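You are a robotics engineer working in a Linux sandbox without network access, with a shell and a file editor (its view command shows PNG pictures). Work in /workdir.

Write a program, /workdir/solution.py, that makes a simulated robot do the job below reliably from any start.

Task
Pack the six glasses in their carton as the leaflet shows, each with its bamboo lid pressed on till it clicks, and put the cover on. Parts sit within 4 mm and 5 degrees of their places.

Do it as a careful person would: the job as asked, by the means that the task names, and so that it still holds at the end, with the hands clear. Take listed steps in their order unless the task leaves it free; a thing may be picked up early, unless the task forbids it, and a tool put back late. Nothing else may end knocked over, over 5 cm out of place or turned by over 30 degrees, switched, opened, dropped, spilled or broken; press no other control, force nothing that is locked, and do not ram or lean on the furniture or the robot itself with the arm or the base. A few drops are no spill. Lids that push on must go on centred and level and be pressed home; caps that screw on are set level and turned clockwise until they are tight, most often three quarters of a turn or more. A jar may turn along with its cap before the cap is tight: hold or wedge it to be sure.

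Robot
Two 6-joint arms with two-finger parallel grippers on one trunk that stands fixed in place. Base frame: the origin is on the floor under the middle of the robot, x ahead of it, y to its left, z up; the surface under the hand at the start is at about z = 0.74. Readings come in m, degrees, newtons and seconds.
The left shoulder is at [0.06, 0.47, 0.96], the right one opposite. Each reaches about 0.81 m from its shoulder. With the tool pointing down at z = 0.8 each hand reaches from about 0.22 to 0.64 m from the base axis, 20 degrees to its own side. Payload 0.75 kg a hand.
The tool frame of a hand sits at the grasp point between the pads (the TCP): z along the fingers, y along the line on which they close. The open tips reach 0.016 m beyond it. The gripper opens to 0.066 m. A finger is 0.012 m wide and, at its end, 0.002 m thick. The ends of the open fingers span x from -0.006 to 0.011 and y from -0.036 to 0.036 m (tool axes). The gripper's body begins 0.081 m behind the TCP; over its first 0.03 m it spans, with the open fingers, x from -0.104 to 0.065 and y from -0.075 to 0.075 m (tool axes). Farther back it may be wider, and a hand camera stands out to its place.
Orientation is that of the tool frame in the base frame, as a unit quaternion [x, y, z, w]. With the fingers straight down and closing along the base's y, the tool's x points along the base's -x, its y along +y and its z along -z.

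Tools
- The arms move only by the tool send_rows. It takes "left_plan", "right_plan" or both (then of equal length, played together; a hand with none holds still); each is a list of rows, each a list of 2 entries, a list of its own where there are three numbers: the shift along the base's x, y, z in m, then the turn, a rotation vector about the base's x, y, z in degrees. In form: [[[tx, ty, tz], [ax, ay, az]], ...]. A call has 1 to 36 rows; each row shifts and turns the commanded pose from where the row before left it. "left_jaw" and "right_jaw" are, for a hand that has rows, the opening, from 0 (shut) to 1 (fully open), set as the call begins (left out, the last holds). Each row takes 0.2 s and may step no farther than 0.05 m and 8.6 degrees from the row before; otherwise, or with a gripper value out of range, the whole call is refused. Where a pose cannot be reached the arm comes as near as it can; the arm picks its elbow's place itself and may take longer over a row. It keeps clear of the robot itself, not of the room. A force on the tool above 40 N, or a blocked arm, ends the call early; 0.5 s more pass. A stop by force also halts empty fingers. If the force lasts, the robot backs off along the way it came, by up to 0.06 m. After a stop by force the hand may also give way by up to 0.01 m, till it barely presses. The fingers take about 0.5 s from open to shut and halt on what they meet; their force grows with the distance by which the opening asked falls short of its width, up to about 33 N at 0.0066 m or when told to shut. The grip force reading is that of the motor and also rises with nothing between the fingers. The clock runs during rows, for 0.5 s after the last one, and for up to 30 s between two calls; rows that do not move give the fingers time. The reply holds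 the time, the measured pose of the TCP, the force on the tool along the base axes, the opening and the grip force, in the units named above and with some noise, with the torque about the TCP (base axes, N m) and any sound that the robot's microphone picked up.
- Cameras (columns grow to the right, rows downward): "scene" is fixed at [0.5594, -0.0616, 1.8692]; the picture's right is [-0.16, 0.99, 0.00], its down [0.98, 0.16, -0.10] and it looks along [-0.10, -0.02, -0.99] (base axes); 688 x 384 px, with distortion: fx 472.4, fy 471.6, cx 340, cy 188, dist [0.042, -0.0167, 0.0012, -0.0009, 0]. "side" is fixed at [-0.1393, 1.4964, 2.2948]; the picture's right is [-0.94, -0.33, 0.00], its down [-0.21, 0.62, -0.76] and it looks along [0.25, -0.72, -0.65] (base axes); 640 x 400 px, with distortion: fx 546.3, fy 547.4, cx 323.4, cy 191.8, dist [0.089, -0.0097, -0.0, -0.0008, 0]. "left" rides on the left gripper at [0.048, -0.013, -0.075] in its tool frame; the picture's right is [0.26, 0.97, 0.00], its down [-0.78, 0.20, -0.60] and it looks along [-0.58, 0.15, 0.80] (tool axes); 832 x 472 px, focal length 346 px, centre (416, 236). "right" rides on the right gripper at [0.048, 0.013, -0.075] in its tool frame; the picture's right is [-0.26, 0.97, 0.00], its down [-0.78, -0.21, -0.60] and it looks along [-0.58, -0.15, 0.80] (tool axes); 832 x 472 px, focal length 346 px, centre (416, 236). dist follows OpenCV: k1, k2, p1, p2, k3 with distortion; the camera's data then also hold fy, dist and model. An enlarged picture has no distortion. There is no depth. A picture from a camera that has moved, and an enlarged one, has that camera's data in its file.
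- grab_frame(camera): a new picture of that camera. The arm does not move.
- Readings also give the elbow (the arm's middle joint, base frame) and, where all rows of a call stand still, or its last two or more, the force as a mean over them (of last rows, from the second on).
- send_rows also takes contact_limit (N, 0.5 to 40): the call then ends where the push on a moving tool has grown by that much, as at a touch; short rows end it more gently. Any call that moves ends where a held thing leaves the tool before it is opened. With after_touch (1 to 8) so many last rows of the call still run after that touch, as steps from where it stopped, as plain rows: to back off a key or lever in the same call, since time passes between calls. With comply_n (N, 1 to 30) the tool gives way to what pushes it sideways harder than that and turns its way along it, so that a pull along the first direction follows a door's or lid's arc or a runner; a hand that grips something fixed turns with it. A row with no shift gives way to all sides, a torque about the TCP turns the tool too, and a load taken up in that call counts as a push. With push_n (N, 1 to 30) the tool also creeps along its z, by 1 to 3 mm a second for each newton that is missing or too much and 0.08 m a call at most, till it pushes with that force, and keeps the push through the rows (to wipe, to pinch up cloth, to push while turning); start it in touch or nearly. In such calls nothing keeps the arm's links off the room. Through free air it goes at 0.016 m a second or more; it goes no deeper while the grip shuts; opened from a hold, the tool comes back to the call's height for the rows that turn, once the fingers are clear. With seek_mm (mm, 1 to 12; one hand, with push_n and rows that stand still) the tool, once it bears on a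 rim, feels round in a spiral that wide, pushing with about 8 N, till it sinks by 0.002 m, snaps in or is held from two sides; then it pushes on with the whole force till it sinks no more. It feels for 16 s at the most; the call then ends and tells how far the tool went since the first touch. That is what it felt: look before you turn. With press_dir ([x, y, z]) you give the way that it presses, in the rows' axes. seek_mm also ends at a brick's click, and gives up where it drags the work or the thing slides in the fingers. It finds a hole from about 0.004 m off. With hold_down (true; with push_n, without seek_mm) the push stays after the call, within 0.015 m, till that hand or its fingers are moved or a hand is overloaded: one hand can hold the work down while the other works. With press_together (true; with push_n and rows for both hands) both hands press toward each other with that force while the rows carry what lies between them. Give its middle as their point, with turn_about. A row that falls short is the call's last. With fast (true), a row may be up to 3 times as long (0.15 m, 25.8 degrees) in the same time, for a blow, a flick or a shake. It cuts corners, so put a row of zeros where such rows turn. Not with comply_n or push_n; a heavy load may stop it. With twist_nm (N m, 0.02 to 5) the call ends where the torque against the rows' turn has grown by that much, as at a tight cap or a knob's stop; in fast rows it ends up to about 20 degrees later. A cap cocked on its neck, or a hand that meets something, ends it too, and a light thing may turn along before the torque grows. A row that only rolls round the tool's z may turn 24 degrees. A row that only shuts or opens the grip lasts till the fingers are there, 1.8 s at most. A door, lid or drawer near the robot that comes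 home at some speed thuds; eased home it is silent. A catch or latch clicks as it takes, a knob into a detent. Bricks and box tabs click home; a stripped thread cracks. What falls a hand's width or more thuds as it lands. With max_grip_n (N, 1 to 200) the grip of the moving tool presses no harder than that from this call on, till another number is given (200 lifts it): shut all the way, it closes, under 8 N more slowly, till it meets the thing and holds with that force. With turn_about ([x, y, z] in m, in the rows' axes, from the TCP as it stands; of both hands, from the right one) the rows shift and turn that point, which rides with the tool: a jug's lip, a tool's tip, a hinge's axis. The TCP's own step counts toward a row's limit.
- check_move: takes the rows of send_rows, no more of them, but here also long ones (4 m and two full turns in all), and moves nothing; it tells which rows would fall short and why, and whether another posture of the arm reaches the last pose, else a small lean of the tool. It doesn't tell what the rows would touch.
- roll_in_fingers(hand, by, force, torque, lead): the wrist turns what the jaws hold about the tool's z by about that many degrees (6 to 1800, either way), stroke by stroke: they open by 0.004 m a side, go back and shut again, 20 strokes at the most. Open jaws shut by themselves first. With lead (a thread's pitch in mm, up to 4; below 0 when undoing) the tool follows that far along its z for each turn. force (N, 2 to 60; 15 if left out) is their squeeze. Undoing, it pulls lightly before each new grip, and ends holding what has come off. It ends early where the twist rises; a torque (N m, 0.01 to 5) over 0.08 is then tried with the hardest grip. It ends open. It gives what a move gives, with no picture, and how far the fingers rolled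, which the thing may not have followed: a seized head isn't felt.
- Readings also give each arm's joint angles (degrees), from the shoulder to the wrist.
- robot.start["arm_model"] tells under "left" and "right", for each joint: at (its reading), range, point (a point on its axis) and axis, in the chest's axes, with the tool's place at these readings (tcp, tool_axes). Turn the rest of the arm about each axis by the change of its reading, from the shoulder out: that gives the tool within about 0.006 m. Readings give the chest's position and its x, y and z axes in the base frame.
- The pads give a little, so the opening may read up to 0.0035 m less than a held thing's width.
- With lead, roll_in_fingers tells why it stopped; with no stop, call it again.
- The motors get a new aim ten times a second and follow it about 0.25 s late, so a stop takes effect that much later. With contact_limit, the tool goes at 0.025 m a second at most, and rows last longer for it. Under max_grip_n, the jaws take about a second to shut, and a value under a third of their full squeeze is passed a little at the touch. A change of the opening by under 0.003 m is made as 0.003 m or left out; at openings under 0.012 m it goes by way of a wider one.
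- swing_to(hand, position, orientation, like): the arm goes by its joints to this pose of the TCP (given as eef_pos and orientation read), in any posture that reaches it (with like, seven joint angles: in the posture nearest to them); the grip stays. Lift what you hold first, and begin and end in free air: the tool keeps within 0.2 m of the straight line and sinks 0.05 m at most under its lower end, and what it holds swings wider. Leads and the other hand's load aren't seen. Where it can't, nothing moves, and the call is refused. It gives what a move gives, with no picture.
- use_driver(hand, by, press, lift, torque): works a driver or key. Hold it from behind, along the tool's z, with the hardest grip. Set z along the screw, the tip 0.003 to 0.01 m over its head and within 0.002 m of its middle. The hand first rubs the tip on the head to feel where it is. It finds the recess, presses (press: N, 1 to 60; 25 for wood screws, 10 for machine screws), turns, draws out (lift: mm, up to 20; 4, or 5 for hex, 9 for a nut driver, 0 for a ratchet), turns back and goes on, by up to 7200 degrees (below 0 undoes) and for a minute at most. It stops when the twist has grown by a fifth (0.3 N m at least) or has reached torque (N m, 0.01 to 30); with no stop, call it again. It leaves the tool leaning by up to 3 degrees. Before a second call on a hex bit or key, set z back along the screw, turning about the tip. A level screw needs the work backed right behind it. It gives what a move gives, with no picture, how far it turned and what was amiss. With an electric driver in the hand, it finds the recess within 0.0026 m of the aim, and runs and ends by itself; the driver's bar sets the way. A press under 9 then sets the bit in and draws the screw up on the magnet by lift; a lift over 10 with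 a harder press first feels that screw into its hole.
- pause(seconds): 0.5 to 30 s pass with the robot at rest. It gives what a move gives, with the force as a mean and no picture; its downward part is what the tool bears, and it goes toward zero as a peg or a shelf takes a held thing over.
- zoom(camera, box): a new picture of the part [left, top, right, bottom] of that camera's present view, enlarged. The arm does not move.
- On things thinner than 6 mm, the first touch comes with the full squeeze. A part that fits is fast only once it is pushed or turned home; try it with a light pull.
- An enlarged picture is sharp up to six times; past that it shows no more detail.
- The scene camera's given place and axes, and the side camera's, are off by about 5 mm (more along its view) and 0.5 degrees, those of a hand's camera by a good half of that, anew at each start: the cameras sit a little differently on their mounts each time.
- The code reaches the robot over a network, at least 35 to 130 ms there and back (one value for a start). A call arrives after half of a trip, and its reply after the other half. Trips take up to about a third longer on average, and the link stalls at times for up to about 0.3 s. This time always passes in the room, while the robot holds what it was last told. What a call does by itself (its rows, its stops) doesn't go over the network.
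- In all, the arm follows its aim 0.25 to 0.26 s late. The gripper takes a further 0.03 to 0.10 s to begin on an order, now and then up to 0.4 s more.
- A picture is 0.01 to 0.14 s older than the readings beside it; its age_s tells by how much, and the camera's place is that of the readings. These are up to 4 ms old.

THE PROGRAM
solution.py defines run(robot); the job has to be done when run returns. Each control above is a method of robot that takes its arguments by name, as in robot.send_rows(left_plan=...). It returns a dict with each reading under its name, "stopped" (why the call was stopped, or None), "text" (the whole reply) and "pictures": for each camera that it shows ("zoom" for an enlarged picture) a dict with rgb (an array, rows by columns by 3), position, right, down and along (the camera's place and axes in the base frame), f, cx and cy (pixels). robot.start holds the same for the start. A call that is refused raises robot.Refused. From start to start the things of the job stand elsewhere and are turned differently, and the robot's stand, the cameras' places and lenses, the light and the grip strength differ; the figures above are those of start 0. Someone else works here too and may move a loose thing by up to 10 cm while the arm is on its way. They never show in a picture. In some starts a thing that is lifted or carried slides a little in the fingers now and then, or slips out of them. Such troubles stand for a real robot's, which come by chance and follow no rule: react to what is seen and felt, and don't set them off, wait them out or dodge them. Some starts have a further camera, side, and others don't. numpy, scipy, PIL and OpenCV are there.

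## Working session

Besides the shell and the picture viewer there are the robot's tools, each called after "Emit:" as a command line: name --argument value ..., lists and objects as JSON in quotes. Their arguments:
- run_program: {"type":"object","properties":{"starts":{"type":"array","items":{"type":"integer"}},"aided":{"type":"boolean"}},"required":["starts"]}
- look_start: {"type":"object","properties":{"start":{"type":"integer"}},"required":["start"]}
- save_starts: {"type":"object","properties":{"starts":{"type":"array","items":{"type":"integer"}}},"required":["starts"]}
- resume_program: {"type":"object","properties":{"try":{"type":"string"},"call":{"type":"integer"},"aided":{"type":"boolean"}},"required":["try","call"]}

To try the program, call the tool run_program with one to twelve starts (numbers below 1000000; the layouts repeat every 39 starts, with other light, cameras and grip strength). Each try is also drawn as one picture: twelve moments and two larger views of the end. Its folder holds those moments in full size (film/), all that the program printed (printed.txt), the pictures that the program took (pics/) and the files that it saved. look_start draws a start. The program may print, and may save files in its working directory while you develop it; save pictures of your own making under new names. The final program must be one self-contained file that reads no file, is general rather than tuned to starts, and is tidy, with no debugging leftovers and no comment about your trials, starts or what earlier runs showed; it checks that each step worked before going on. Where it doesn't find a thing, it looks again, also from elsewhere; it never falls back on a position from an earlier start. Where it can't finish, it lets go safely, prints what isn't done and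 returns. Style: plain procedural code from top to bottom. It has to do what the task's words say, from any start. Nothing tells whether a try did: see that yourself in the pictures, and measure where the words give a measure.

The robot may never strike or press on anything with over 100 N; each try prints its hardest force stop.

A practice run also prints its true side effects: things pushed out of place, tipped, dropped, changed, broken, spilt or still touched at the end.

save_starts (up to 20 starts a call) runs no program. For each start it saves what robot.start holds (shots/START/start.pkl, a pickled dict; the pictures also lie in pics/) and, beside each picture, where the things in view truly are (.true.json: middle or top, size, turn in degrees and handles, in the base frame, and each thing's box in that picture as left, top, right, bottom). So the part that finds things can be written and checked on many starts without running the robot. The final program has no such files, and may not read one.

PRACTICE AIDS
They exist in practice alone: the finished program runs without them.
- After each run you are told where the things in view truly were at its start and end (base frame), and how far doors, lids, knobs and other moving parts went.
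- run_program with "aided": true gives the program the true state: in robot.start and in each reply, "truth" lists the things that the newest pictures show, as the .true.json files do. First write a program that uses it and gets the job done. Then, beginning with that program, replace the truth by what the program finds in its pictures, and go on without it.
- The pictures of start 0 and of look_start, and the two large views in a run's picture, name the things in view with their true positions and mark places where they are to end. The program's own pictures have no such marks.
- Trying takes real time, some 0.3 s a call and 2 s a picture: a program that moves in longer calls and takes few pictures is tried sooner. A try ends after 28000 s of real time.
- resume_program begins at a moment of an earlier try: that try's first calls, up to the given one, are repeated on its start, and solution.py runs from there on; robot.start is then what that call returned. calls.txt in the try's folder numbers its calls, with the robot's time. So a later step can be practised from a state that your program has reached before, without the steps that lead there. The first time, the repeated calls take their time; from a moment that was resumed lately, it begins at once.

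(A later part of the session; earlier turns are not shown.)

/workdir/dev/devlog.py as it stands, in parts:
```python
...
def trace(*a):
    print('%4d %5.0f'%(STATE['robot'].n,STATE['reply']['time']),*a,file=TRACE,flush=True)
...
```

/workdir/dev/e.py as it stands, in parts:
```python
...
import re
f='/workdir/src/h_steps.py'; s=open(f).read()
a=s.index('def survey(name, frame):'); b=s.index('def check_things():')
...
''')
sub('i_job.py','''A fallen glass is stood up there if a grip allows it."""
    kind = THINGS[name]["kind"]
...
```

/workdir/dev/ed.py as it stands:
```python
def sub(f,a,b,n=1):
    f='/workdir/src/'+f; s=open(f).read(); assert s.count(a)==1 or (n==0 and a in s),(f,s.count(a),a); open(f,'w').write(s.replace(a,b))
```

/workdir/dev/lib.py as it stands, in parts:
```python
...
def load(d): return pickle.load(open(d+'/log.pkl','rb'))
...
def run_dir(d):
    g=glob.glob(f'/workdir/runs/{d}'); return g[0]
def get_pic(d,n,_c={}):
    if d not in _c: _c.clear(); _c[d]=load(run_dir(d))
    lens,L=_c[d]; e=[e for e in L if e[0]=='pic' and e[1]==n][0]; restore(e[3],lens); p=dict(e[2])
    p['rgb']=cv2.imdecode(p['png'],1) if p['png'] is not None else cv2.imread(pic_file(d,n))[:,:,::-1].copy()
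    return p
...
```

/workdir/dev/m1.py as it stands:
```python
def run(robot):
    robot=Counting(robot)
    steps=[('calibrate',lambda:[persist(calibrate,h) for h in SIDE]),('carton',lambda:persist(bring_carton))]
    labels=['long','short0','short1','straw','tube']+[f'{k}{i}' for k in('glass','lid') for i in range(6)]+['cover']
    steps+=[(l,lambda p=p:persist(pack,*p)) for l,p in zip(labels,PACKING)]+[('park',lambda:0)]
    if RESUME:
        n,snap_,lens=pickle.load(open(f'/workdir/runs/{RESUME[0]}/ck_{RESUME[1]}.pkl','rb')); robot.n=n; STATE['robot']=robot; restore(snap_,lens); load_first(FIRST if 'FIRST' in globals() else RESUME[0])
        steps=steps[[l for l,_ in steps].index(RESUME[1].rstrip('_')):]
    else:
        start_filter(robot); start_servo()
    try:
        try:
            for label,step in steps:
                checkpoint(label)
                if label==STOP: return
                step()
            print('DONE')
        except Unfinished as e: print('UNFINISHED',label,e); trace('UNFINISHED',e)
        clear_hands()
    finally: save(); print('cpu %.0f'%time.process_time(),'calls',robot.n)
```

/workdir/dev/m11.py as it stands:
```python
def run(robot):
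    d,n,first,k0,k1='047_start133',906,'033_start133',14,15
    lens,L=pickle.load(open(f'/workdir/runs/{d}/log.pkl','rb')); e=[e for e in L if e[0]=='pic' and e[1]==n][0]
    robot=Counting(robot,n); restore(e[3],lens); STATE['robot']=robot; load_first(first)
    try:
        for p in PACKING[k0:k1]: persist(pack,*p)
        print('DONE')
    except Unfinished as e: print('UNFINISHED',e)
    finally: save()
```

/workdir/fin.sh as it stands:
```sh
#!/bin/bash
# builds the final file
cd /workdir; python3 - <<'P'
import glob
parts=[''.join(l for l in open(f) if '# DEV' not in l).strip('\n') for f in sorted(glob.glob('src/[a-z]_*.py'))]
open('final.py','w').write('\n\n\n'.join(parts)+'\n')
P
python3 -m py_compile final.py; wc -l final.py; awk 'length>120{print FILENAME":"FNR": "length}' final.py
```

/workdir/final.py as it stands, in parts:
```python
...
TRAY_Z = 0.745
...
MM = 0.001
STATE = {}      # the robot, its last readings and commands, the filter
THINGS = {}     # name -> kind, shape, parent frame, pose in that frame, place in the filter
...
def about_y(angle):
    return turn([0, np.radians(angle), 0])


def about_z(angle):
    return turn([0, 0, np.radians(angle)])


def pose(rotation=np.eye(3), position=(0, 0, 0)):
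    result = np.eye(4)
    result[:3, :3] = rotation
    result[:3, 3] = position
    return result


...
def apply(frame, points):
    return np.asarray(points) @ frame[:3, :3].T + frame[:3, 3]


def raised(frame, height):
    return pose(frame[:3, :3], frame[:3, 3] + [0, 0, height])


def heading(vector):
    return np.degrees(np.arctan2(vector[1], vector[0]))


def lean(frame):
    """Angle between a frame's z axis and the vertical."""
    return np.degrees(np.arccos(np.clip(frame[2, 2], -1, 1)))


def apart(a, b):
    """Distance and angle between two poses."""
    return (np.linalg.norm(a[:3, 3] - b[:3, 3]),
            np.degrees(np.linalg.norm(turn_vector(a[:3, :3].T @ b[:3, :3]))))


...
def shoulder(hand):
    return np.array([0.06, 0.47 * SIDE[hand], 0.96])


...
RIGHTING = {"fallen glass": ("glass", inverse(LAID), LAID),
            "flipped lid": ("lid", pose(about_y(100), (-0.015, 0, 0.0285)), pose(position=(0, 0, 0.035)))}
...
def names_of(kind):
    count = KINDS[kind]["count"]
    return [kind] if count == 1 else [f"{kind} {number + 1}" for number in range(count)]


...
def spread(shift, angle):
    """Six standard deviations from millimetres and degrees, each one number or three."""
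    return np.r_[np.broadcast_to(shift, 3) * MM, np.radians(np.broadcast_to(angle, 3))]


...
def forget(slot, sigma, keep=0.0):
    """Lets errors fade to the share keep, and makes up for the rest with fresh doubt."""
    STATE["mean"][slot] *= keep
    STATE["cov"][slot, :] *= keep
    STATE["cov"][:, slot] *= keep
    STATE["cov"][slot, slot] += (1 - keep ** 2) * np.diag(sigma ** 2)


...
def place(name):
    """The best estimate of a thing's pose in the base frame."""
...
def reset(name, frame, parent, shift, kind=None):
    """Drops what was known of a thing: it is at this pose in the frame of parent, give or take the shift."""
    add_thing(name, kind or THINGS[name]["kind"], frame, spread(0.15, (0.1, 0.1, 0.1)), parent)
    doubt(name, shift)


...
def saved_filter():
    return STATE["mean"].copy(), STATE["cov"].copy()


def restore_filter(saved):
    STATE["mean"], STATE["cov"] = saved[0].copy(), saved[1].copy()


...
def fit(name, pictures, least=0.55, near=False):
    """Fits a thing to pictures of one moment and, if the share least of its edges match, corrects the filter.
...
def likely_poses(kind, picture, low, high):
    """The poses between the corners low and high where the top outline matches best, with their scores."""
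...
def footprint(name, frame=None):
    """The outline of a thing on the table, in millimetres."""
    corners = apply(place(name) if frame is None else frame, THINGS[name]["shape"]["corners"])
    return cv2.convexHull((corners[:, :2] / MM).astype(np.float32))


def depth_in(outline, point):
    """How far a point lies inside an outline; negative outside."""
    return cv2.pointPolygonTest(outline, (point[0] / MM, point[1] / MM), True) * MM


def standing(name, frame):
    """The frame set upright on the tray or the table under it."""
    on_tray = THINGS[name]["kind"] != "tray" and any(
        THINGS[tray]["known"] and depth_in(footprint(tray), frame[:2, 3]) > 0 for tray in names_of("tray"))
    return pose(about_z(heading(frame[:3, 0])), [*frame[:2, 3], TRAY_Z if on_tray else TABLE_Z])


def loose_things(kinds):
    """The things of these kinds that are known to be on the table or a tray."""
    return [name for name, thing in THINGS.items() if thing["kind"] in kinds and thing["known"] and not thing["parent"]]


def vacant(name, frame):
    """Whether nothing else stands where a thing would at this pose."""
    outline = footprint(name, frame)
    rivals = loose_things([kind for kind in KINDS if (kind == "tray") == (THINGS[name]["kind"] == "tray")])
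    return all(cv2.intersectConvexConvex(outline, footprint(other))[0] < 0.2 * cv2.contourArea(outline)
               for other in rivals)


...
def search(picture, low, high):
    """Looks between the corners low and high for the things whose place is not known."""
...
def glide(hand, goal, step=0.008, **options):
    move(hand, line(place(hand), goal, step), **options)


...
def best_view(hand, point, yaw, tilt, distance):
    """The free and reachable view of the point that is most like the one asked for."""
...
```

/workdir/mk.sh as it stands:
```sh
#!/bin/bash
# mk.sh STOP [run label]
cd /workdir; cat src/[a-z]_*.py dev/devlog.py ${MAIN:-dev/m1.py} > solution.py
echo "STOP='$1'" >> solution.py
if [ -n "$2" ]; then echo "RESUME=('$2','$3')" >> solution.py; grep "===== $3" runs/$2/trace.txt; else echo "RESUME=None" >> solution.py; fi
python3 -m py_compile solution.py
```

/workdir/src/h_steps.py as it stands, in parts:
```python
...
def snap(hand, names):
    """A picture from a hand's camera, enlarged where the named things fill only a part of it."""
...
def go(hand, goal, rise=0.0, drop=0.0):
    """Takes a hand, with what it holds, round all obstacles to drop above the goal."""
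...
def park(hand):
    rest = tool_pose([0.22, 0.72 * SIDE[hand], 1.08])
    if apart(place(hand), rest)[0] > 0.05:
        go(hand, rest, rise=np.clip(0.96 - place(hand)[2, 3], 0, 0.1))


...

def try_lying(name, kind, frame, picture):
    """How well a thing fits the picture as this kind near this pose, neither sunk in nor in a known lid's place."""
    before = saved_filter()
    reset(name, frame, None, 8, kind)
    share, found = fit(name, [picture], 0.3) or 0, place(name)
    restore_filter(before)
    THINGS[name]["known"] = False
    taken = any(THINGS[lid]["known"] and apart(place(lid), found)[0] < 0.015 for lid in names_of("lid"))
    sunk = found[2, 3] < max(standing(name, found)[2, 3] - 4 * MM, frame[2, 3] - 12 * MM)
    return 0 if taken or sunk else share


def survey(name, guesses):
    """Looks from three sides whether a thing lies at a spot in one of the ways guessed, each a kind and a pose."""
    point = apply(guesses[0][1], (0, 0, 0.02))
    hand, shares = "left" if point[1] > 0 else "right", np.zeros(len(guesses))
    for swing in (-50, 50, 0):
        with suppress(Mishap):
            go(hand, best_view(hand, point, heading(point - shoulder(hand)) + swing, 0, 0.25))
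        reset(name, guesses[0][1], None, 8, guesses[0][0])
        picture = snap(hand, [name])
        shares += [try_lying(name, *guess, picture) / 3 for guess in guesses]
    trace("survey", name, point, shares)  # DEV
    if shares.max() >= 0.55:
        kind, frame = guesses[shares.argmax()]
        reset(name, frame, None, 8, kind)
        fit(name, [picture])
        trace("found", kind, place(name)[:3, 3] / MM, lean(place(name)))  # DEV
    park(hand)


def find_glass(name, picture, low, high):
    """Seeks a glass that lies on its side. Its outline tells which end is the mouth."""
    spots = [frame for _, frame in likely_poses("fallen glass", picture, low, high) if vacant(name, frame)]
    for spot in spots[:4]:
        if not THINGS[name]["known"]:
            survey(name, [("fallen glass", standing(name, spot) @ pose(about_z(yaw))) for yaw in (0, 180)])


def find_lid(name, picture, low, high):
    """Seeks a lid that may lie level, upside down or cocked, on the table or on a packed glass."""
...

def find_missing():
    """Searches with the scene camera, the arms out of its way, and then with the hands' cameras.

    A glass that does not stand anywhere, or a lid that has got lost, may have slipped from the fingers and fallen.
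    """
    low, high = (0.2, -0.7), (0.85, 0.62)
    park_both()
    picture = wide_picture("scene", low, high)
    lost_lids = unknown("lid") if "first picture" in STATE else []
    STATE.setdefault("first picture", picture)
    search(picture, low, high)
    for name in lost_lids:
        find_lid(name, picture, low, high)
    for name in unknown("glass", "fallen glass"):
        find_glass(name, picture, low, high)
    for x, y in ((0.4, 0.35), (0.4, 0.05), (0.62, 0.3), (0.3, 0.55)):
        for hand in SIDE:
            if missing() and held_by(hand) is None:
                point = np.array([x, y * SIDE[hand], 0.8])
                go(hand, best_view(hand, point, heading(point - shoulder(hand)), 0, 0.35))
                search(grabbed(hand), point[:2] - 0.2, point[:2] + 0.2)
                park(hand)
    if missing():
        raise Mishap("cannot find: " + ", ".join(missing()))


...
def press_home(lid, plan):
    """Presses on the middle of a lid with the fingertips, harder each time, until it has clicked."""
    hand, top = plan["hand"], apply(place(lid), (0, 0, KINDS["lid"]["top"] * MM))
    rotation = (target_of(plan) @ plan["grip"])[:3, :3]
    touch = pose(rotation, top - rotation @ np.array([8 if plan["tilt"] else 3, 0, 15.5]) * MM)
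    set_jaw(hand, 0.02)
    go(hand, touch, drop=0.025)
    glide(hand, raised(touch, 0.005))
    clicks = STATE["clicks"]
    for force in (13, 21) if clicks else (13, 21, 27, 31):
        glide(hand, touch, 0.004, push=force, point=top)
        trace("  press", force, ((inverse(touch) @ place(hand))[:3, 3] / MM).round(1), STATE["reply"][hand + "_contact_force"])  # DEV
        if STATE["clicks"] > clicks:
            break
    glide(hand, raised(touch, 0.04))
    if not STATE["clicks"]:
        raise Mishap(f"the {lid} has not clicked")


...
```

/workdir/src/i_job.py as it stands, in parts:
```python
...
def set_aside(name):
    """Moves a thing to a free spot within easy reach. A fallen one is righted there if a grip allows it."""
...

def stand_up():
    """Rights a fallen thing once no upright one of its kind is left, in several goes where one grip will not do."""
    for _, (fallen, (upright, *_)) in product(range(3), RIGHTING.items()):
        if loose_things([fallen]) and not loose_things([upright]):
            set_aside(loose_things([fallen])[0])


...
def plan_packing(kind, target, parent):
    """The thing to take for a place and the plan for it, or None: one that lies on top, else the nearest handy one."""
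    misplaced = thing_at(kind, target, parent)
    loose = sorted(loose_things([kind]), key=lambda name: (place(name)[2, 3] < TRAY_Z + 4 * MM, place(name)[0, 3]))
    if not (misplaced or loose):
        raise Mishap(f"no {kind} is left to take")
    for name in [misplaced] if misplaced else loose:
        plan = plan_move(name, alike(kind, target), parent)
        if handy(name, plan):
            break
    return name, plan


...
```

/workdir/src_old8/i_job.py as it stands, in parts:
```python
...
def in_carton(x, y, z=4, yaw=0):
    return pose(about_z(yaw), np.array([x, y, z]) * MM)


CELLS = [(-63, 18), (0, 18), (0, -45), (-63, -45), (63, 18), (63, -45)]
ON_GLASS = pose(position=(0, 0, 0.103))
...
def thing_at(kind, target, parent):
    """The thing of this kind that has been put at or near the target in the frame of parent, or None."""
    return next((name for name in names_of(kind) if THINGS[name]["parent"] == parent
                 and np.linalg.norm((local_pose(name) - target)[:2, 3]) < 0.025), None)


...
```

View /workdir/v/a.png

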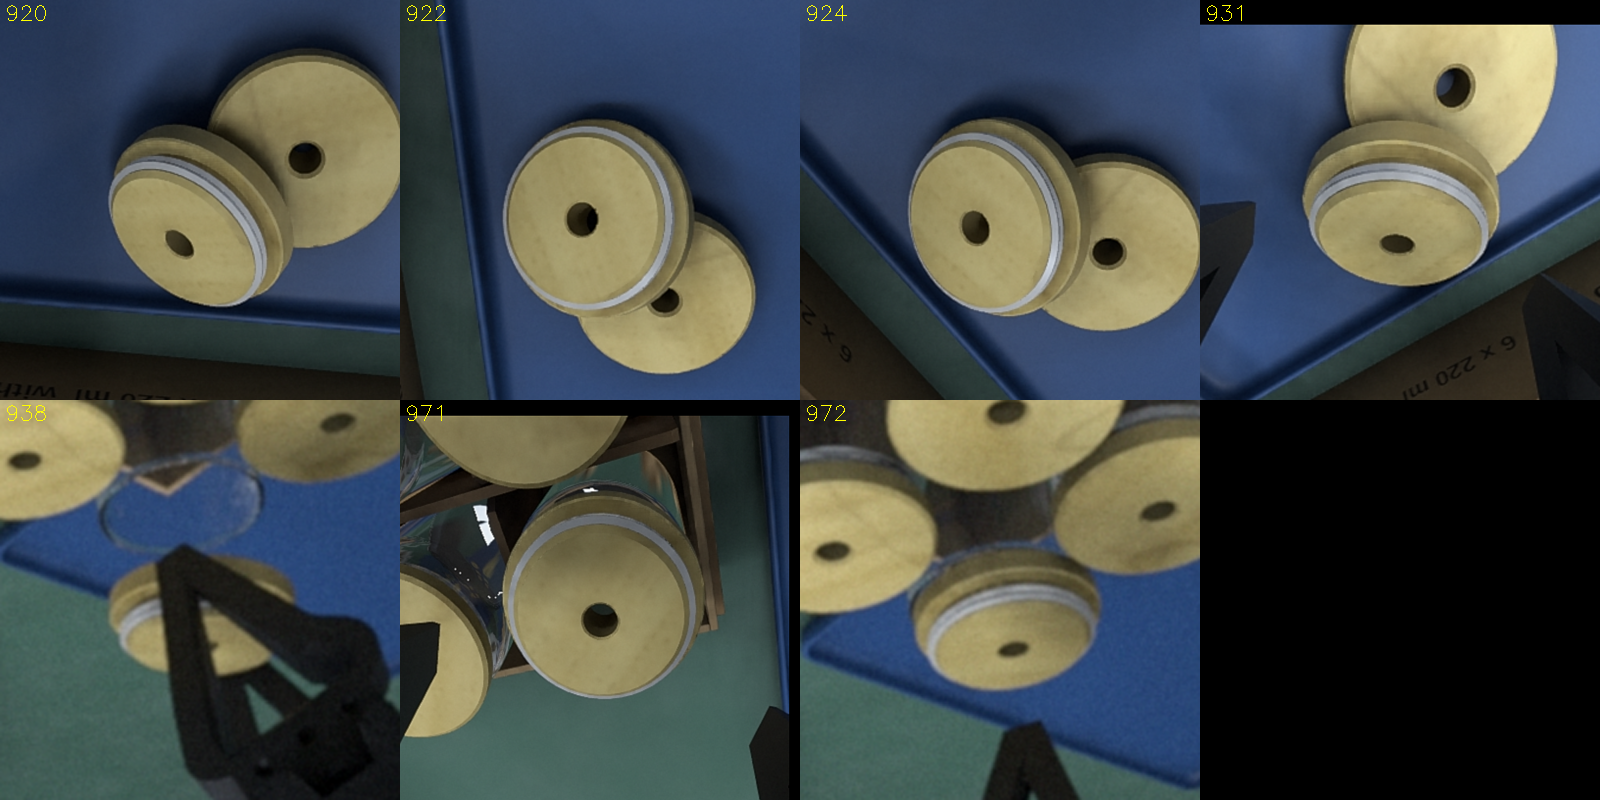

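```bash
cd /workdir; python3 - <<'EOF'
import glob,re,numpy as np
rows=[]
for f in glob.glob('runs/03[13]_*/trace.txt')+glob.glob('runs/051_*/trace.txt')+glob.glob('runs/04[6-9]_*/trace.txt')+glob.glob('runs/050_*/trace.txt'):
    T=open(f).read().splitlines()
    for i,l in enumerate(T):
        m=re.search(r'press (\d+) \[(.*?)\] \[(.*)\]',l)
        if m:
            z=float(m.group(2).split()[2]); fz=float(m.group(3).split(',')[2]); snap='snap' in T[i-1]
            rows.append((int(m.group(1)),z,fz,snap))
r=np.array(rows)
for F in (13,21,27,31):
    for s in (0,1):
        k=(r[:,0]==F)&(r[:,3]==s)
        if k.any(): print(F,'snap' if s else 'none',k.sum(),'z',np.percentile(r[k,1],[0,2,10,50,90,100]).round(1),'Fz',np.percentile(r[k,2],[0,50,100]).round(0))
EOF
```

```text
13 none 72 z [-0.5 -0.4  0.   0.6  1.1  2. ] Fz [11. 15. 17.]
13 snap 137 z [-0.3  0.2  0.8  1.4  1.8  2.4] Fz [11. 14. 20.]
21 none 4 z [-0.2 -0.2 -0.   0.4  0.7  0.8] Fz [22. 23. 24.]
21 snap 71 z [0.4 0.4 1.  1.6 2.  2.5] Fz [19. 23. 28.]
```

```bash
cd /workdir; cp -r src src_old10; python3 - <<'EOF'
import sys,re; sys.path.insert(0,'dev')
from ed import sub
s=open('src/h_steps.py').read()
a=s.index('def try_lying('); b=s.index('def find_missing(')
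new='''def try_lying(name, kind, frame, picture):
    """How well a thing fits the picture as this kind near this pose, and its pose then. Known lids do not count."""
    before = saved_filter()
    reset(name, frame, None, 8, kind)
    share, found = fit(name, [picture], 0.3) or 0, place(name)
    restore_filter(before)
    THINGS[name]["known"] = False
    taken = any(THINGS[lid]["known"] and apart(place(lid), found)[0] < 0.015 for lid in names_of("lid"))
    return 0 if taken else share, found


def survey(name, spot, kinds, postures):
    """Looks from three sides whether a thing lies on a spot as one of these kinds, about in one of these postures."""
    point = apply(spot, (0, 0, 0.02))
    hand = "left" if point[1] > 0 else "right"
    guesses = [dict(kind=kind, frame=spot @ posture, share=-0.002 * lean(posture))
               for kind, posture in product(kinds, postures)]
    for swing in (-50, 50, 0):
        with suppress(Mishap):
            go(hand, best_view(hand, point, heading(point - shoulder(hand)) + swing, 0, 0.25))
        reset(name, spot, None, 8, kinds[0])
        picture = snap(hand, [name])
        for guess in guesses:
            share, found = try_lying(name, guess["kind"], guess["frame"], picture)
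            if found[2, 3] > spot[2, 3] - 6 * MM:
                guess.update(frame=found if share >= 0.55 else guess["frame"], share=guess["share"] + share / 3)
    trace("survey", name, point, np.array([guess["share"] for guess in guesses]))  # DEV
    best = max(guesses, key=lambda guess: guess["share"])
    if best["share"] >= 0.55:
        reset(name, best["frame"], None, 3, best["kind"])
        fit(name, [picture])
        trace("found", best["kind"], place(name)[:3, 3] / MM, lean(place(name)))  # DEV
    park(hand)


def find_glass(name, picture, low, high):
    """Seeks a glass that lies on its side. Its outline tells which end is the mouth."""
    spots = [frame for _, frame in likely_poses("fallen glass", picture, low, high) if vacant(name, frame)]
    for spot in spots[:4]:
        if not THINGS[name]["known"]:
            survey(name, standing(name, spot), ["fallen glass"], [pose(), pose(about_z(180))])


def find_lid(name, picture, low, high):
    """Seeks a lid that may lie either way up, level or cocked, on the table or on a packed glass."""
    THINGS[name]["known"] = False
    lids = [place(lid) for lid in names_of("lid") if THINGS[lid]["known"]]
    spots = [standing(name, frame) for score, frame in likely_poses("lid", picture, low, high) if score > 0.4]
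    spots = [spot for spot in spots if all(apart(spot, lid)[0] > 0.015 for lid in lids)
             and all(depth_in(footprint(other), spot[:2, 3]) < 0 for other in loose_things(("carton", "leaflet")))][:3]
    packed = filter(None, [thing_at("glass", in_carton(*cell), "carton") for cell in CELLS])
    spots += [place(glass) @ ON_GLASS for glass in packed if not thing_at("lid", ON_GLASS, glass)]
    cocked = [pose(about_z(yaw) @ about_y(20), (0, 0, 0.008)) for yaw in range(0, 360, 60)]
    for spot in spots:
        if not THINGS[name]["known"]:
            survey(name, spot, ["lid", "flipped lid"], [pose()] + cocked)


'''
open('src/h_steps.py','w').write(s[:a]+new+s[b:])
sub('h_steps.py','''    """Presses on the middle of a lid with the fingertips, harder each time, until it has clicked."""
''','''    """Presses on the middle of a lid with the fingertips, harder each time, until it has clicked.

    A lid that stops the fingers too high is not forced; it has to be looked at anew.
    """
''')
sub('h_steps.py','''        if STATE["clicks"] > clicks:
            break
    glide(hand, raised(touch, 0.04))
    if not STATE["clicks"]:
        raise''','''        too_high = place(hand)[2, 3] > touch[2, 3] + 3 * MM
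        if STATE["clicks"] > clicks or too_high:
            break
    glide(hand, raised(touch, 0.04))
    if not STATE["clicks"]:
        if too_high:
            THINGS[lid].update(parent=None, known=False)
        raise''')
sub('i_job.py','''def stand_up():
    """Rights a fallen thing once no upright one of its kind is left, in several goes where one grip will not do."""
    for _, (fallen, (upright, *_)) in product(range(3), RIGHTING.items()):
        if loose_things([fallen]) and not loose_things([upright]):
            set_aside(loose_things([fallen])[0])
''','''def on_top(name):
    """Whether a loose thing lies on another one."""
    return place(name)[2, 3] > TRAY_Z + 4 * MM


def stand_up():
    """Rights a fallen thing if it lies on top or no upright one of its kind is left, if need be in several goes."""
    for _, (fallen, (upright, *_)) in product(range(3), RIGHTING.items()):
        due = [name for name in loose_things([fallen]) if on_top(name) or not loose_things([upright])]
        if due:
            set_aside(due[0])
''')
sub('i_job.py','''key=lambda name: (place(name)[2, 3] < TRAY_Z + 4 * MM, place(name)[0, 3]))''','''key=lambda name: (not on_top(name), place(name)[0, 3]))''')
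EOF
MAIN=dev/m11.py ./mk.sh none; sed -n 1,30p src/i_job.py
```

```text
# ---------------------------------------------------------------- the job

def aside(name, kind, posture):
    """Targets on the free spots for a thing that, in this posture, looks like one of this kind."""
    return [(target @ posture, bonus) for rank, spot in enumerate(free_spots(name, posture))
            for target, bonus in alike(kind, spot, -0.04 * rank)[::6]]


def set_aside(name):
    """Moves a thing to a free spot within easy reach. A fallen one is righted there if a grip allows it."""
    kind = THINGS[name]["kind"]
    plan = (kind in RIGHTING and plan_move(name, aside(name, *RIGHTING[kind][:2]))
            or plan_move(name, aside(name, kind, pose(about_z(heading(place(name)[:3, 0]))))))
    if plan is None:
        raise Mishap(f"the {name} cannot be moved")
    carry(name, plan)


def on_top(name):
    """Whether a loose thing lies on another one."""
    return place(name)[2, 3] > TRAY_Z + 4 * MM


def stand_up():
    """Rights a fallen thing if it lies on top or no upright one of its kind is left, if need be in several goes."""
    for _, (fallen, (upright, *_)) in product(range(3), RIGHTING.items()):
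        due = [name for name in loose_things([fallen]) if on_top(name) or not loose_things([upright])]
        if due:
            set_aside(due[0])
```

Emit:
resume_program --try "047_start133" --call 906

```text
start 133: the program ran to its end; ended at 1308 s after 76 calls; force stops 0; side effects: none; picture: runs/056_start133/film.png
truly, at the start (base frame, m): six-cell carton middle [0.466, -0.07, 0.779], turned -21.0 degrees; small can glass middle [0.464, 0.339, 0.801], turned 90.0 degrees; small can glass middle [0.464, 0.244, 0.801], turned 130.0 degrees; small can glass middle [0.464, 0.149, 0.801], turned 170.0 degrees; small can glass middle [0.55, 0.339, 0.801], turned -150.0 degrees; small can glass middle [0.55, 0.244, 0.801], turned -110.0 degrees; small can glass middle [0.736, 0.246, 0.796], turned -32.0 degrees; long divider middle [0.385, -0.335, 0.785], turned -90.0 degrees; short divider middle [0.347, -0.335, 0.785], turned -90.0 degrees; short divider middle [0.309, -0.335, 0.785], turned -90.0 degrees; straw box middle [0.51, -0.482, 0.795], turned 0.0 degrees; brush tube middle [0.35, -0.475, 0.801], turned 90.0 degrees; carton cover middle [0.51, -0.33, 0.796], turned -90.0 degrees; small bamboo lid middle [0.378, 0.338, 0.753], turned 90.0 degrees; small bamboo lid middle [0.378, 0.244, 0.753], turned 145.0 degrees; small bamboo lid middle [0.378, 0.149, 0.753], turned -160.0 degrees
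truly, at the end (base frame, m): six-cell carton middle [0.353, -0.019, 0.779], turned 179.0 degrees; small can glass middle [0.353, -0.037, 0.8], turned 121.0 degrees; small can glass middle [0.416, -0.038, 0.8], turned 160.0 degrees; small can glass middle [0.355, 0.023, 0.8], turned 141.0 degrees; small can glass middle [0.288, -0.036, 0.8], turned -135.0 degrees; small can glass middle [0.416, 0.025, 0.8], turned 145.0 degrees; small can glass middle [0.291, 0.026, 0.8], turned 88.0 degrees; long divider middle [0.353, -0.006, 0.784], turned -1.0 degrees; short divider middle [0.321, -0.006, 0.784], turned 90.0 degrees; short divider middle [0.385, -0.006, 0.784], turned 90.0 degrees; straw box middle [0.366, -0.081, 0.794], turned 180.0 degrees; brush tube middle [0.271, -0.082, 0.8], turned -90.0 degrees; carton cover middle [0.51, -0.33, 0.796], turned -90.0 degrees; small bamboo lid middle [0.455, 0.34, 0.753], turned -60.0 degrees; small bamboo lid middle [0.416, 0.025, 0.855], turned -80.0 degrees; small bamboo lid middle [0.378, 0.148, 0.753], turned -163.0 degrees
DONE
```

```bash
cd /workdir; grep "survey\|found\|placed\|MISHAP\|SOUND" runs/056_start133/trace.txt | cut -c1-170; sed -i "s/d,n,first,k0,k1=.*/d,n,first,k0,k1='055_start133',972,'033_start133',14,17/" dev/m11.py; sed -i "s/    try:\n        for p/X/" dev/m11.py; python3 - <<'EOF'
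s=open('/workdir/dev/m11.py').read()
s=s.replace("    try:\n        for p","    THINGS['lid 3']['base']=ON_GLASS.copy(); forget(THINGS['lid 3']['slot'],spread(1,1))\n    try:\n        for p")
open('/workdir/dev/m11.py','w').write(s)
EOF
MAIN=dev/m11.py ./mk.sh none
```

```text
 924  1208 survey lid 3 [0.35 0.13 0.77] [0.4  0.36 0.4  0.52 0.69 0.49 0.34 0.21 0.11 0.09 0.19 0.29 0.83 0.04]
 924  1208 found flipped lid [353.13 130.31 761.82] 31.96024435701505
 945  1252 placed lid 3 off 60.6 height -4.9 lean 0.0
 977  1299 placed lid 6 off 0.5 height 1.5 lean 1.8
 981  1303 SOUND send_rows snap
```

Emit:
resume_program --try "055_start133" --call 972

```text
start 133: the program ran to its end; ended at 1583 s after 199 calls; force stops 0; side effects: none; picture: runs/057_start133/film.png
truly, at the start (base frame, m): six-cell carton middle [0.466, -0.07, 0.779], turned -21.0 degrees; small can glass middle [0.464, 0.339, 0.801], turned 90.0 degrees; small can glass middle [0.464, 0.244, 0.801], turned 130.0 degrees; small can glass middle [0.464, 0.149, 0.801], turned 170.0 degrees; small can glass middle [0.55, 0.339, 0.801], turned -150.0 degrees; small can glass middle [0.55, 0.244, 0.801], turned -110.0 degrees; small can glass middle [0.736, 0.246, 0.796], turned -32.0 degrees; long divider middle [0.385, -0.335, 0.785], turned -90.0 degrees; short divider middle [0.347, -0.335, 0.785], turned -90.0 degrees; short divider middle [0.309, -0.335, 0.785], turned -90.0 degrees; straw box middle [0.51, -0.482, 0.795], turned 0.0 degrees; brush tube middle [0.35, -0.475, 0.801], turned 90.0 degrees; carton cover middle [0.51, -0.33, 0.796], turned -90.0 degrees; small bamboo lid middle [0.378, 0.338, 0.753], turned 90.0 degrees; small bamboo lid middle [0.378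, 0.244, 0.753], turned 145.0 degrees; small bamboo lid middle [0.378, 0.149, 0.753], turned -160.0 degrees
truly, at the end (base frame, m): six-cell carton middle [0.353, -0.019, 0.779], turned 179.0 degrees; small can glass middle [0.353, -0.037, 0.8], turned 121.0 degrees; small can glass middle [0.416, -0.039, 0.8], turned 160.0 degrees; small can glass middle [0.355, 0.023, 0.8], turned 141.0 degrees; small can glass middle [0.289, -0.036, 0.8], turned -135.0 degrees; small can glass middle [0.416, 0.023, 0.8], turned 148.0 degrees; small can glass middle [0.291, 0.026, 0.8], turned 87.0 degrees; long divider middle [0.353, -0.006, 0.784], turned -1.0 degrees; short divider middle [0.322, -0.006, 0.784], turned 90.0 degrees; short divider middle [0.385, -0.006, 0.784], turned 90.0 degrees; straw box middle [0.366, -0.081, 0.794], turned 180.0 degrees; brush tube middle [0.272, -0.082, 0.8], turned -90.0 degrees; carton cover middle [0.51, -0.33, 0.796], turned -90.0 degrees; small bamboo lid middle [0.291, 0.026, 0.855], turned 93.0 degrees; small bamboo lid middle [0.416, 0.023, 0.855], turned 130.0 degrees; small bamboo lid middle [0.289, -0.036, 0.855], turned 17.0 degrees
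DONE
```

```bash
cd /workdir; grep "survey\|found\|placed\|MISHAP\|SOUND\|press" runs/057_start133/trace.txt | cut -c1-170; cd dev; cat > t11.py <<'EOF'
from lib import *
import re
def go(*a,**k): pass
def park(h): pass
def best_view(*a): return None
for R in sys.argv[1:]:
    L=load(run_dir(R))[1]; pics=[e[1] for e in L if e[0]=='pic']
    for l in open(run_dir(R)+'/trace.txt'):
        m=re.match(r'\s*(\d+)\s+\d+ survey (\w+ \d) \[(.*?)\] \[(.*)\]',l)
        if not m: continue
        n=int(m.group(1)); name=m.group(2); ns=[k for k in pics if k<=n][-3:]
        get_pic(R,ns[0]); spot=THINGS[name]['base'].copy()
        if 'lid' in name and spot[2,3]<0.8 and spot[0,3]>0.68: continue
        Q=list(ns)
        def snap(hand,names): return get_pic(R,Q.pop(0))
        print(R,n,'old max',max(map(float,m.group(4).split())),end=' ')
        def trace(*a):
            if a[0]=='survey': print('spot',spot[:3,3],'best %.2f'%a[3].max(),a[3].argmax())
            else: print('      ',*a)
        if 'lid' in name: survey(name,spot,["lid", "flipped lid"], [pose()] + [pose(about_z(yaw) @ about_y(20), (0, 0, 0.008)) for yaw in range(0, 360, 60)])
        else: survey(name,spot,["fallen glass"], [pose(), pose(about_z(180))])
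EOF
(python3 t11.py 050_start133 048_start133 049_start133 > /tmp/a0.txt 2>&1 & python3 t11.py 054_start134 042_start134 043_start136 044_start143 > /tmp/a1.txt 2>&1; wait); cat /tmp/a0.txt; cat /tmp/a1.txt | head -50
```

```text
 982  1289   press 13 [-2.9  1.  -8.9] [0.8, 0.2, 22.1]
 983  1291 MISHAP the lid 3 has not clicked
1003  1322 survey lid 3 [0.42 0.03 0.87] [0.86 0.37 0.38 0.34 0.79 0.77 0.13 0.98 0.93 0.93 0.93 0.7  0.22 0.89]
1003  1322 found flipped lid [416.08  26.35 857.73] 0.7755868516365906
1027  1371 placed lid 3 off 0.2 height 0.1 lean 0.0
1057  1410 placed lid 6 off 1.1 height 1.9 lean 1.8
1061  1415 SOUND send_rows snap
1061  1417   press 13 [-0.2  0.1  2. ] [3.0, -2.5, 17.2]
1102  1472 placed lid 4 off 0.2 height 1.6 lean 1.2
1106  1476 SOUND send_rows snap
1106  1479   press 13 [-0.  -0.2  1.7] [0.1, 0.0, 14.8]
1135  1525 placed lid 3 off 61.6 height -4.9 lean 0.0
1166  1573 placed lid 3 off 0.6 height 1.9 lean 1.4
1170  1577 SOUND send_rows snap
1170  1580   press 13 [-0.2  0.5  1.7] [-1.3, 2.9, 12.2]
050_start133 765 old max 0.78 Traceback (most recent call last):
  File "/workdir/src/f_motion.py", line 6, in call
    reply = getattr(STATE["robot"], control)(**arguments)
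                    ~~~~~^^^^^^^^^
KeyError: 'robot'

During handling of the above exception, another exception occurred:

Traceback (most recent call last):
  File "/workdir/dev/t11.py", line 20, in <module>
    if 'lid' in name: survey(name,spot,["lid", "flipped lid"], [pose()] + [pose(about_z(yaw) @ about_y(20), (0, 0, 0.008)) for yaw in range(0, 360, 60)])
                      ~~~~~~^^^^^^^^^^^^^^^^^^^^^^^^^^^^^^^^^^^^^^^^^^^^^^^^^^^^^^^^^^^^^^^^^^^^^^^^^^^^^^^^^^^^^^^^^^^^^^^^^^^^^^^^^^^^^^^^^^^^^^^^^^^^^
  File "/workdir/src/h_steps.py", line 87, in survey
    go(hand, best_view(hand, point, heading(point - shoulder(hand)) + swing, 0, 0.25))
    ~~^^^^^^^^^^^^^^^^^^^^^^^^^^^^^^^^^^^^^^^^^^^^^^^^^^^^^^^^^^^^^^^^^^^^^^^^^^^^^^^^
  File "/workdir/src/h_steps.py", line 37, in go
    move(hand, poses)
    ~~~~^^^^^^^^^^^^^
  File "/workdir/src/f_motion.py", line 90, in move
    play(hand, commands + [commands[-1]] * 2 + [path[-1] + weight])
    ~~~~^^^^^^^^^^^^^^^^^^^^^^^^^^^^^^^^^^^^^^^^^^^^^^^^^^^^^^^^^^^
  File "/workdir/src/f_motion.py", line 52, in play
    stopped = call("send_rows", **{hand + "_plan": rows[first:first + 36]})["stopped"]
              ~~~~^^^^^^^^^^^^^^^^^^^^^^^^^^^^^^^^^^^^^^^^^^^^^^^^^^^^^^^^^
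  File "/workdir/src/f_motion.py", line 7, in call
    except STATE["robot"].Refused as refusal:
           ~~~~~^^^^^^^^^
KeyError: 'robot'
054_start134 603 old max 0.77 Traceback (most recent call last):
  File "/workdir/src/f_motion.py", line 6, in call
    reply = getattr(STATE["robot"], control)(**arguments)
                    ~~~~~^^^^^^^^^
KeyError: 'robot'

During handling of the above exception, another exception occurred:

Traceback (most recent call last):
  File "/workdir/dev/t11.py", line 21, in <module>
    else: survey(name,spot,["fallen glass"], [pose(), pose(about_z(180))])
          ~~~~~~^^^^^^^^^^^^^^^^^^^^^^^^^^^^^^^^^^^^^^^^^^^^^^^^^^^^^^^^^^
  File "/workdir/src/h_steps.py", line 87, in survey
    go(hand, best_view(hand, point, heading(point - shoulder(hand)) + swing, 0, 0.25))
    ~~^^^^^^^^^^^^^^^^^^^^^^^^^^^^^^^^^^^^^^^^^^^^^^^^^^^^^^^^^^^^^^^^^^^^^^^^^^^^^^^^
  File "/workdir/src/h_steps.py", line 37, in go
    move(hand, poses)
    ~~~~^^^^^^^^^^^^^
  File "/workdir/src/f_motion.py", line 90, in move
    play(hand, commands + [commands[-1]] * 2 + [path[-1] + weight])
    ~~~~^^^^^^^^^^^^^^^^^^^^^^^^^^^^^^^^^^^^^^^^^^^^^^^^^^^^^^^^^^^
  File "/workdir/src/f_motion.py", line 52, in play
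    stopped = call("send_rows", **{hand + "_plan": rows[first:first + 36]})["stopped"]
              ~~~~^^^^^^^^^^^^^^^^^^^^^^^^^^^^^^^^^^^^^^^^^^^^^^^^^^^^^^^^^
  File "/workdir/src/f_motion.py", line 7, in call
    except STATE["robot"].Refused as refusal:
           ~~~~~^^^^^^^^^
KeyError: 'robot'
```

```bash
cd /workdir/dev; python3 - <<'EOF'
s=open('t11.py').read()
s=s.replace("import re\n","import re,lib\n").replace("        if 'lid' in name: survey","        lib.go,lib.park,lib.best_view,lib.snap,lib.trace=go,park,best_view,snap,trace\n        if 'lid' in name: survey")
open('t11.py','w').write(s)
EOF
(python3 t11.py 050_start133 048_start133 049_start133 > /tmp/a0.txt 2>&1 & python3 t11.py 054_start134 042_start134 043_start136 044_start143 > /tmp/a1.txt 2>&1; wait); cat /tmp/a0.txt; cat /tmp/a1.txt | head -50
```

```text
050_start133 765 old max 0.78 spot [ 0.353 -0.038  0.847] best 0.79 0
       found lid [346.097 -37.925 855.084] 16.604533364175467
050_start133 872 old max 0.56 spot [0.353 0.027 0.847] best 0.59 6
       found lid [353.09   38.048 856.534] 33.024712499884295
050_start133 978 old max 0.39 spot [0.417 0.025 0.847] best 0.36 5
050_start133 985 old max 0.51 spot [ 0.289 -0.036  0.847] best 0.41 5
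050_start133 992 old max 0.54 spot [0.291 0.026 0.847] best 0.36 7
050_start133 1056 old max 0.64 spot [0.417 0.025 0.847] best 0.58 6
       found lid [414.998  28.961 851.741] 20.562765610534527
050_start133 1100 old max 0.62 spot [0.417 0.025 0.847] best 0.32 3
050_start133 1144 old max 0.67 spot [0.417 0.025 0.847] best 0.33 2
050_start133 1188 old max 0.68 spot [0.417 0.025 0.847] best 0.40 4
048_start133 910 old max 0.89 spot [0.453 0.272 0.745] best 0.89 0
       found lid [452.274 274.406 745.151] 0.03271953145959488
049_start133 912 old max 0.77 spot [0.363 0.196 0.745] best 0.96 7
       found flipped lid [362.149 201.631 745.135] 0.09538423565868875
054_start134 603 old max 0.77 spot [0.492 0.262 0.745] best 0.77 0
       found fallen glass [488.667 255.283 745.513] 0.5203248290450552
054_start134 610 old max 0.34 spot [ 0.509 -0.46   0.745] best 0.34 0
054_start134 617 old max 0.35 spot [ 0.556 -0.46   0.745] best 0.35 1
054_start134 624 old max 0.4 spot [ 0.527 -0.46   0.745] best 0.40 1
054_start134 631 old max 0.17 spot [ 0.207 -0.671  0.74 ] best 0.17 0
054_start134 674 old max 0.32 spot [ 0.509 -0.46   0.745] best 0.32 1
054_start134 681 old max 0.34 spot [ 0.556 -0.458  0.745] best 0.34 0
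054_start134 688 old max 0.39 spot [ 0.527 -0.458  0.745] best 0.39 0
054_start134 695 old max 0.13 spot [ 0.207 -0.669  0.74 ] best 0.13 0
054_start134 738 old max 0.4 spot [ 0.507 -0.46   0.745] best 0.40 0
054_start134 745 old max 0.36 spot [ 0.556 -0.466  0.745] best 0.36 1
054_start134 752 old max 0.4 spot [ 0.494 -0.46   0.745] best 0.42 1
054_start134 759 old max 0.18 spot [ 0.209 -0.673  0.74 ] best 0.18 1
054_start134 802 old max 0.36 spot [ 0.556 -0.458  0.745] best 0.36 0
054_start134 809 old max 0.39 spot [ 0.509 -0.458  0.745] best 0.39 1
054_start134 816 old max 0.4 spot [ 0.527 -0.458  0.745] best 0.40 0
054_start134 823 old max 0.17 spot [ 0.207 -0.669  0.74 ] best 0.17 0
054_start134 866 old max 0.39 spot [ 0.509 -0.46   0.745] best 0.39 1
054_start134 873 old max 0.3 spot [ 0.556 -0.46   0.745] best 0.30 0
054_start134 880 old max 0.15 spot [ 0.207 -0.671  0.74 ] best 0.15 0
054_start134 887 old max 0.39 spot [ 0.527 -0.46   0.745] best 0.39 1
054_start134 930 old max 0.4 spot [ 0.509 -0.46   0.745] best 0.40 0
054_start134 937 old max 0.35 spot [ 0.556 -0.458  0.745] best 0.35 1
054_start134 944 old max 0.12 spot [ 0.207 -0.671  0.74 ] best 0.12 1
054_start134 951 old max 0.38 spot [ 0.527 -0.458  0.745] best 0.38 0
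042_start134 599 old max 0.8 spot [0.391 0.251 0.745] best 0.80 1
       found fallen glass [382.588 243.005 743.595] 2.1900471400494275
042_start134 606 old max 0.79 spot [0.509 0.322 0.745] best 0.79 1
       found fallen glass [503.463 310.993 744.664] 2.574110528027836
043_start136 552 old max 0.83 spot [0.556 0.298 0.745] best 0.82 1
       found fallen glass [556.332 295.565 746.968] 2.6677577643780426
044_start143 574 old max 0.7 spot [0.552 0.255 0.745] best 0.70 1
       found fallen glass [544.922 252.941 741.93 ] 1.0321706723456274
044_start143 581 old max 0.72 spot [0.533 0.124 0.745] best 0.69 1
       found fallen glass [525.351 124.373 743.646] 0.6792870151689097
```

```bash
cd /workdir; ./fin.sh; cp final.py solution.py; cp -r src src_old11; grep -n "trace\|note(\|DEV\|open(\|pickle\|truth" solution.py; python3 -m pyflakes solution.py 2>&1 | head; python3 - <<'EOF'
import ast,re
src=open('/workdir/solution.py').read(); t=ast.parse(src)
names=[n.name for n in t.body if isinstance(n,(ast.FunctionDef,ast.ClassDef))]+[x.id for n in t.body if isinstance(n,ast.Assign) for x in n.targets if isinstance(x,ast.Name)]
print('unused',[n for n in names if len(re.findall(r'\b'+n+r'\b',src))<2])
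import collections; print('dups',[k for k,v in collections.Counter(names).items() if v>1])
# undefined globals and unused locals
import symtable,builtins
top=symtable.symtable(src,'s','exec'); G={s.get_name() for s in top.get_symbols() if s.is_assigned() or s.is_imported() or s.is_namespace()}
def walk(tb):
    for s in tb.get_symbols():
        if s.is_global() and s.is_referenced() and s.get_name() not in G and not hasattr(builtins,s.get_name()): print('undefined',tb.get_name(),s.get_name())
    for c in tb.get_children(): walk(c)
walk(top)
for f in [n for n in ast.walk(t) if isinstance(n,ast.FunctionDef)]:
    st={n.id for n in ast.walk(f) if isinstance(n,ast.Name) and isinstance(n.ctx,ast.Store)}|{a.arg for a in f.args.args}
    ld={n.id for n in ast.walk(f) if isinstance(n,ast.Name) and isinstance(n.ctx,ast.Load)}
    if st-ld-{'_'}: print('unused local',f.name,st-ld-{'_'})
keys=set(re.findall(r'STATE\["([^"]+)"\]',src)); print({k:len(re.findall(r'STATE\["'+k+r'"\]',src)) for k in keys})
EOF
grep -n "#" solution.py | grep -v "^[0-9]*:# ---" | cut -c1-170
```

```text
1915 final.py
python3.13: No module named pyflakes
unused ['run']
dups []
{'random': 2, 'robot': 2, 'holders': 2, 'cov': 15, 'reply': 7, 'mean': 16, 'clicks': 5, 'command': 8, 'failures': 7, 'lead cov': 3, 'pictures': 2, 'joints': 8, 'read': 2, 'lead': 7, 'joint slot': 5, 'evidence': 5, 'lens': 3, 'first picture': 1, 'jitter': 5}
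23:STATE = {}      # the robot, its last readings and commands, the filter
24:THINGS = {}     # name -> kind, shape, parent frame, pose in that frame, place in the filter
98:PAD = np.array([3, 0, 9.5]) * MM        # the middle of the pads in the tool frame
99:STIFFNESS = np.array([1.2, 3.6, 4.6, 1.25, 2.3, 0.2])      # of the joints, in N m per degree
280:LAID = pose(about_y(90), (-0.056, 0, 0.028))        # a glass in the frame of a fallen glass
282:# shape; height of the top face; colour weights that set this face off; turn after which it looks the same; number
308:# Of a fallen thing: its upright kind, the pose over a spot in which it is let go, and its upright frame in its own.
309:# A lid is set on its edge a little past upright, and topples onto its plug.
312:SCENERY = ("tray", "leaflet")      # these are only roughly modelled, and never moved
327:# the leaflet's steps; a lid goes on the glass that stands at its place
413:    elif thing["kind"] == "fallen glass":       # one end may lie on something
482:OUTLINE_WEIGHT = 0.8        # the most that a match on the faint outline of a glass counts for
602:    shade = 0.65 * (steps.std(1, keepdims=True) > 0.2)      # where the hue changes, brightness counts for less
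688:    if THINGS[name]["kind"] == "glass" and (~sure).sum() >= 20:       # from the side, its outline shows best
772:    if kind == "fallen glass":      # from above it is an oblong, at the height of its axis
1089:LONGEST = 0.602                         # from shoulder to wrist, with the elbow still a little bent
1090:BACK_OFF = 0.07                         # from this far back along the fingers a grip is approached
1103:# grips; squeeze in N; heights in mm at which the thing meets a rim on its way down into its place
1335:    names = sorted(names, key=lambda name: THINGS[name]["kind"] == "glass")        # glass is the easiest to mistake
1540:        STATE["holders"].append(footprint(name))        # what kept it upright stays on the tray
1616:    stops[0] += np.interp(STATE["joints"][hand][2], (35, 55), (7, 0)) * MM        # a stretched arm may sag
1667:    proud = 2 * MM * bool(parent and THINGS[name]["kind"] == "lid")       # a lid is only laid on for now
```

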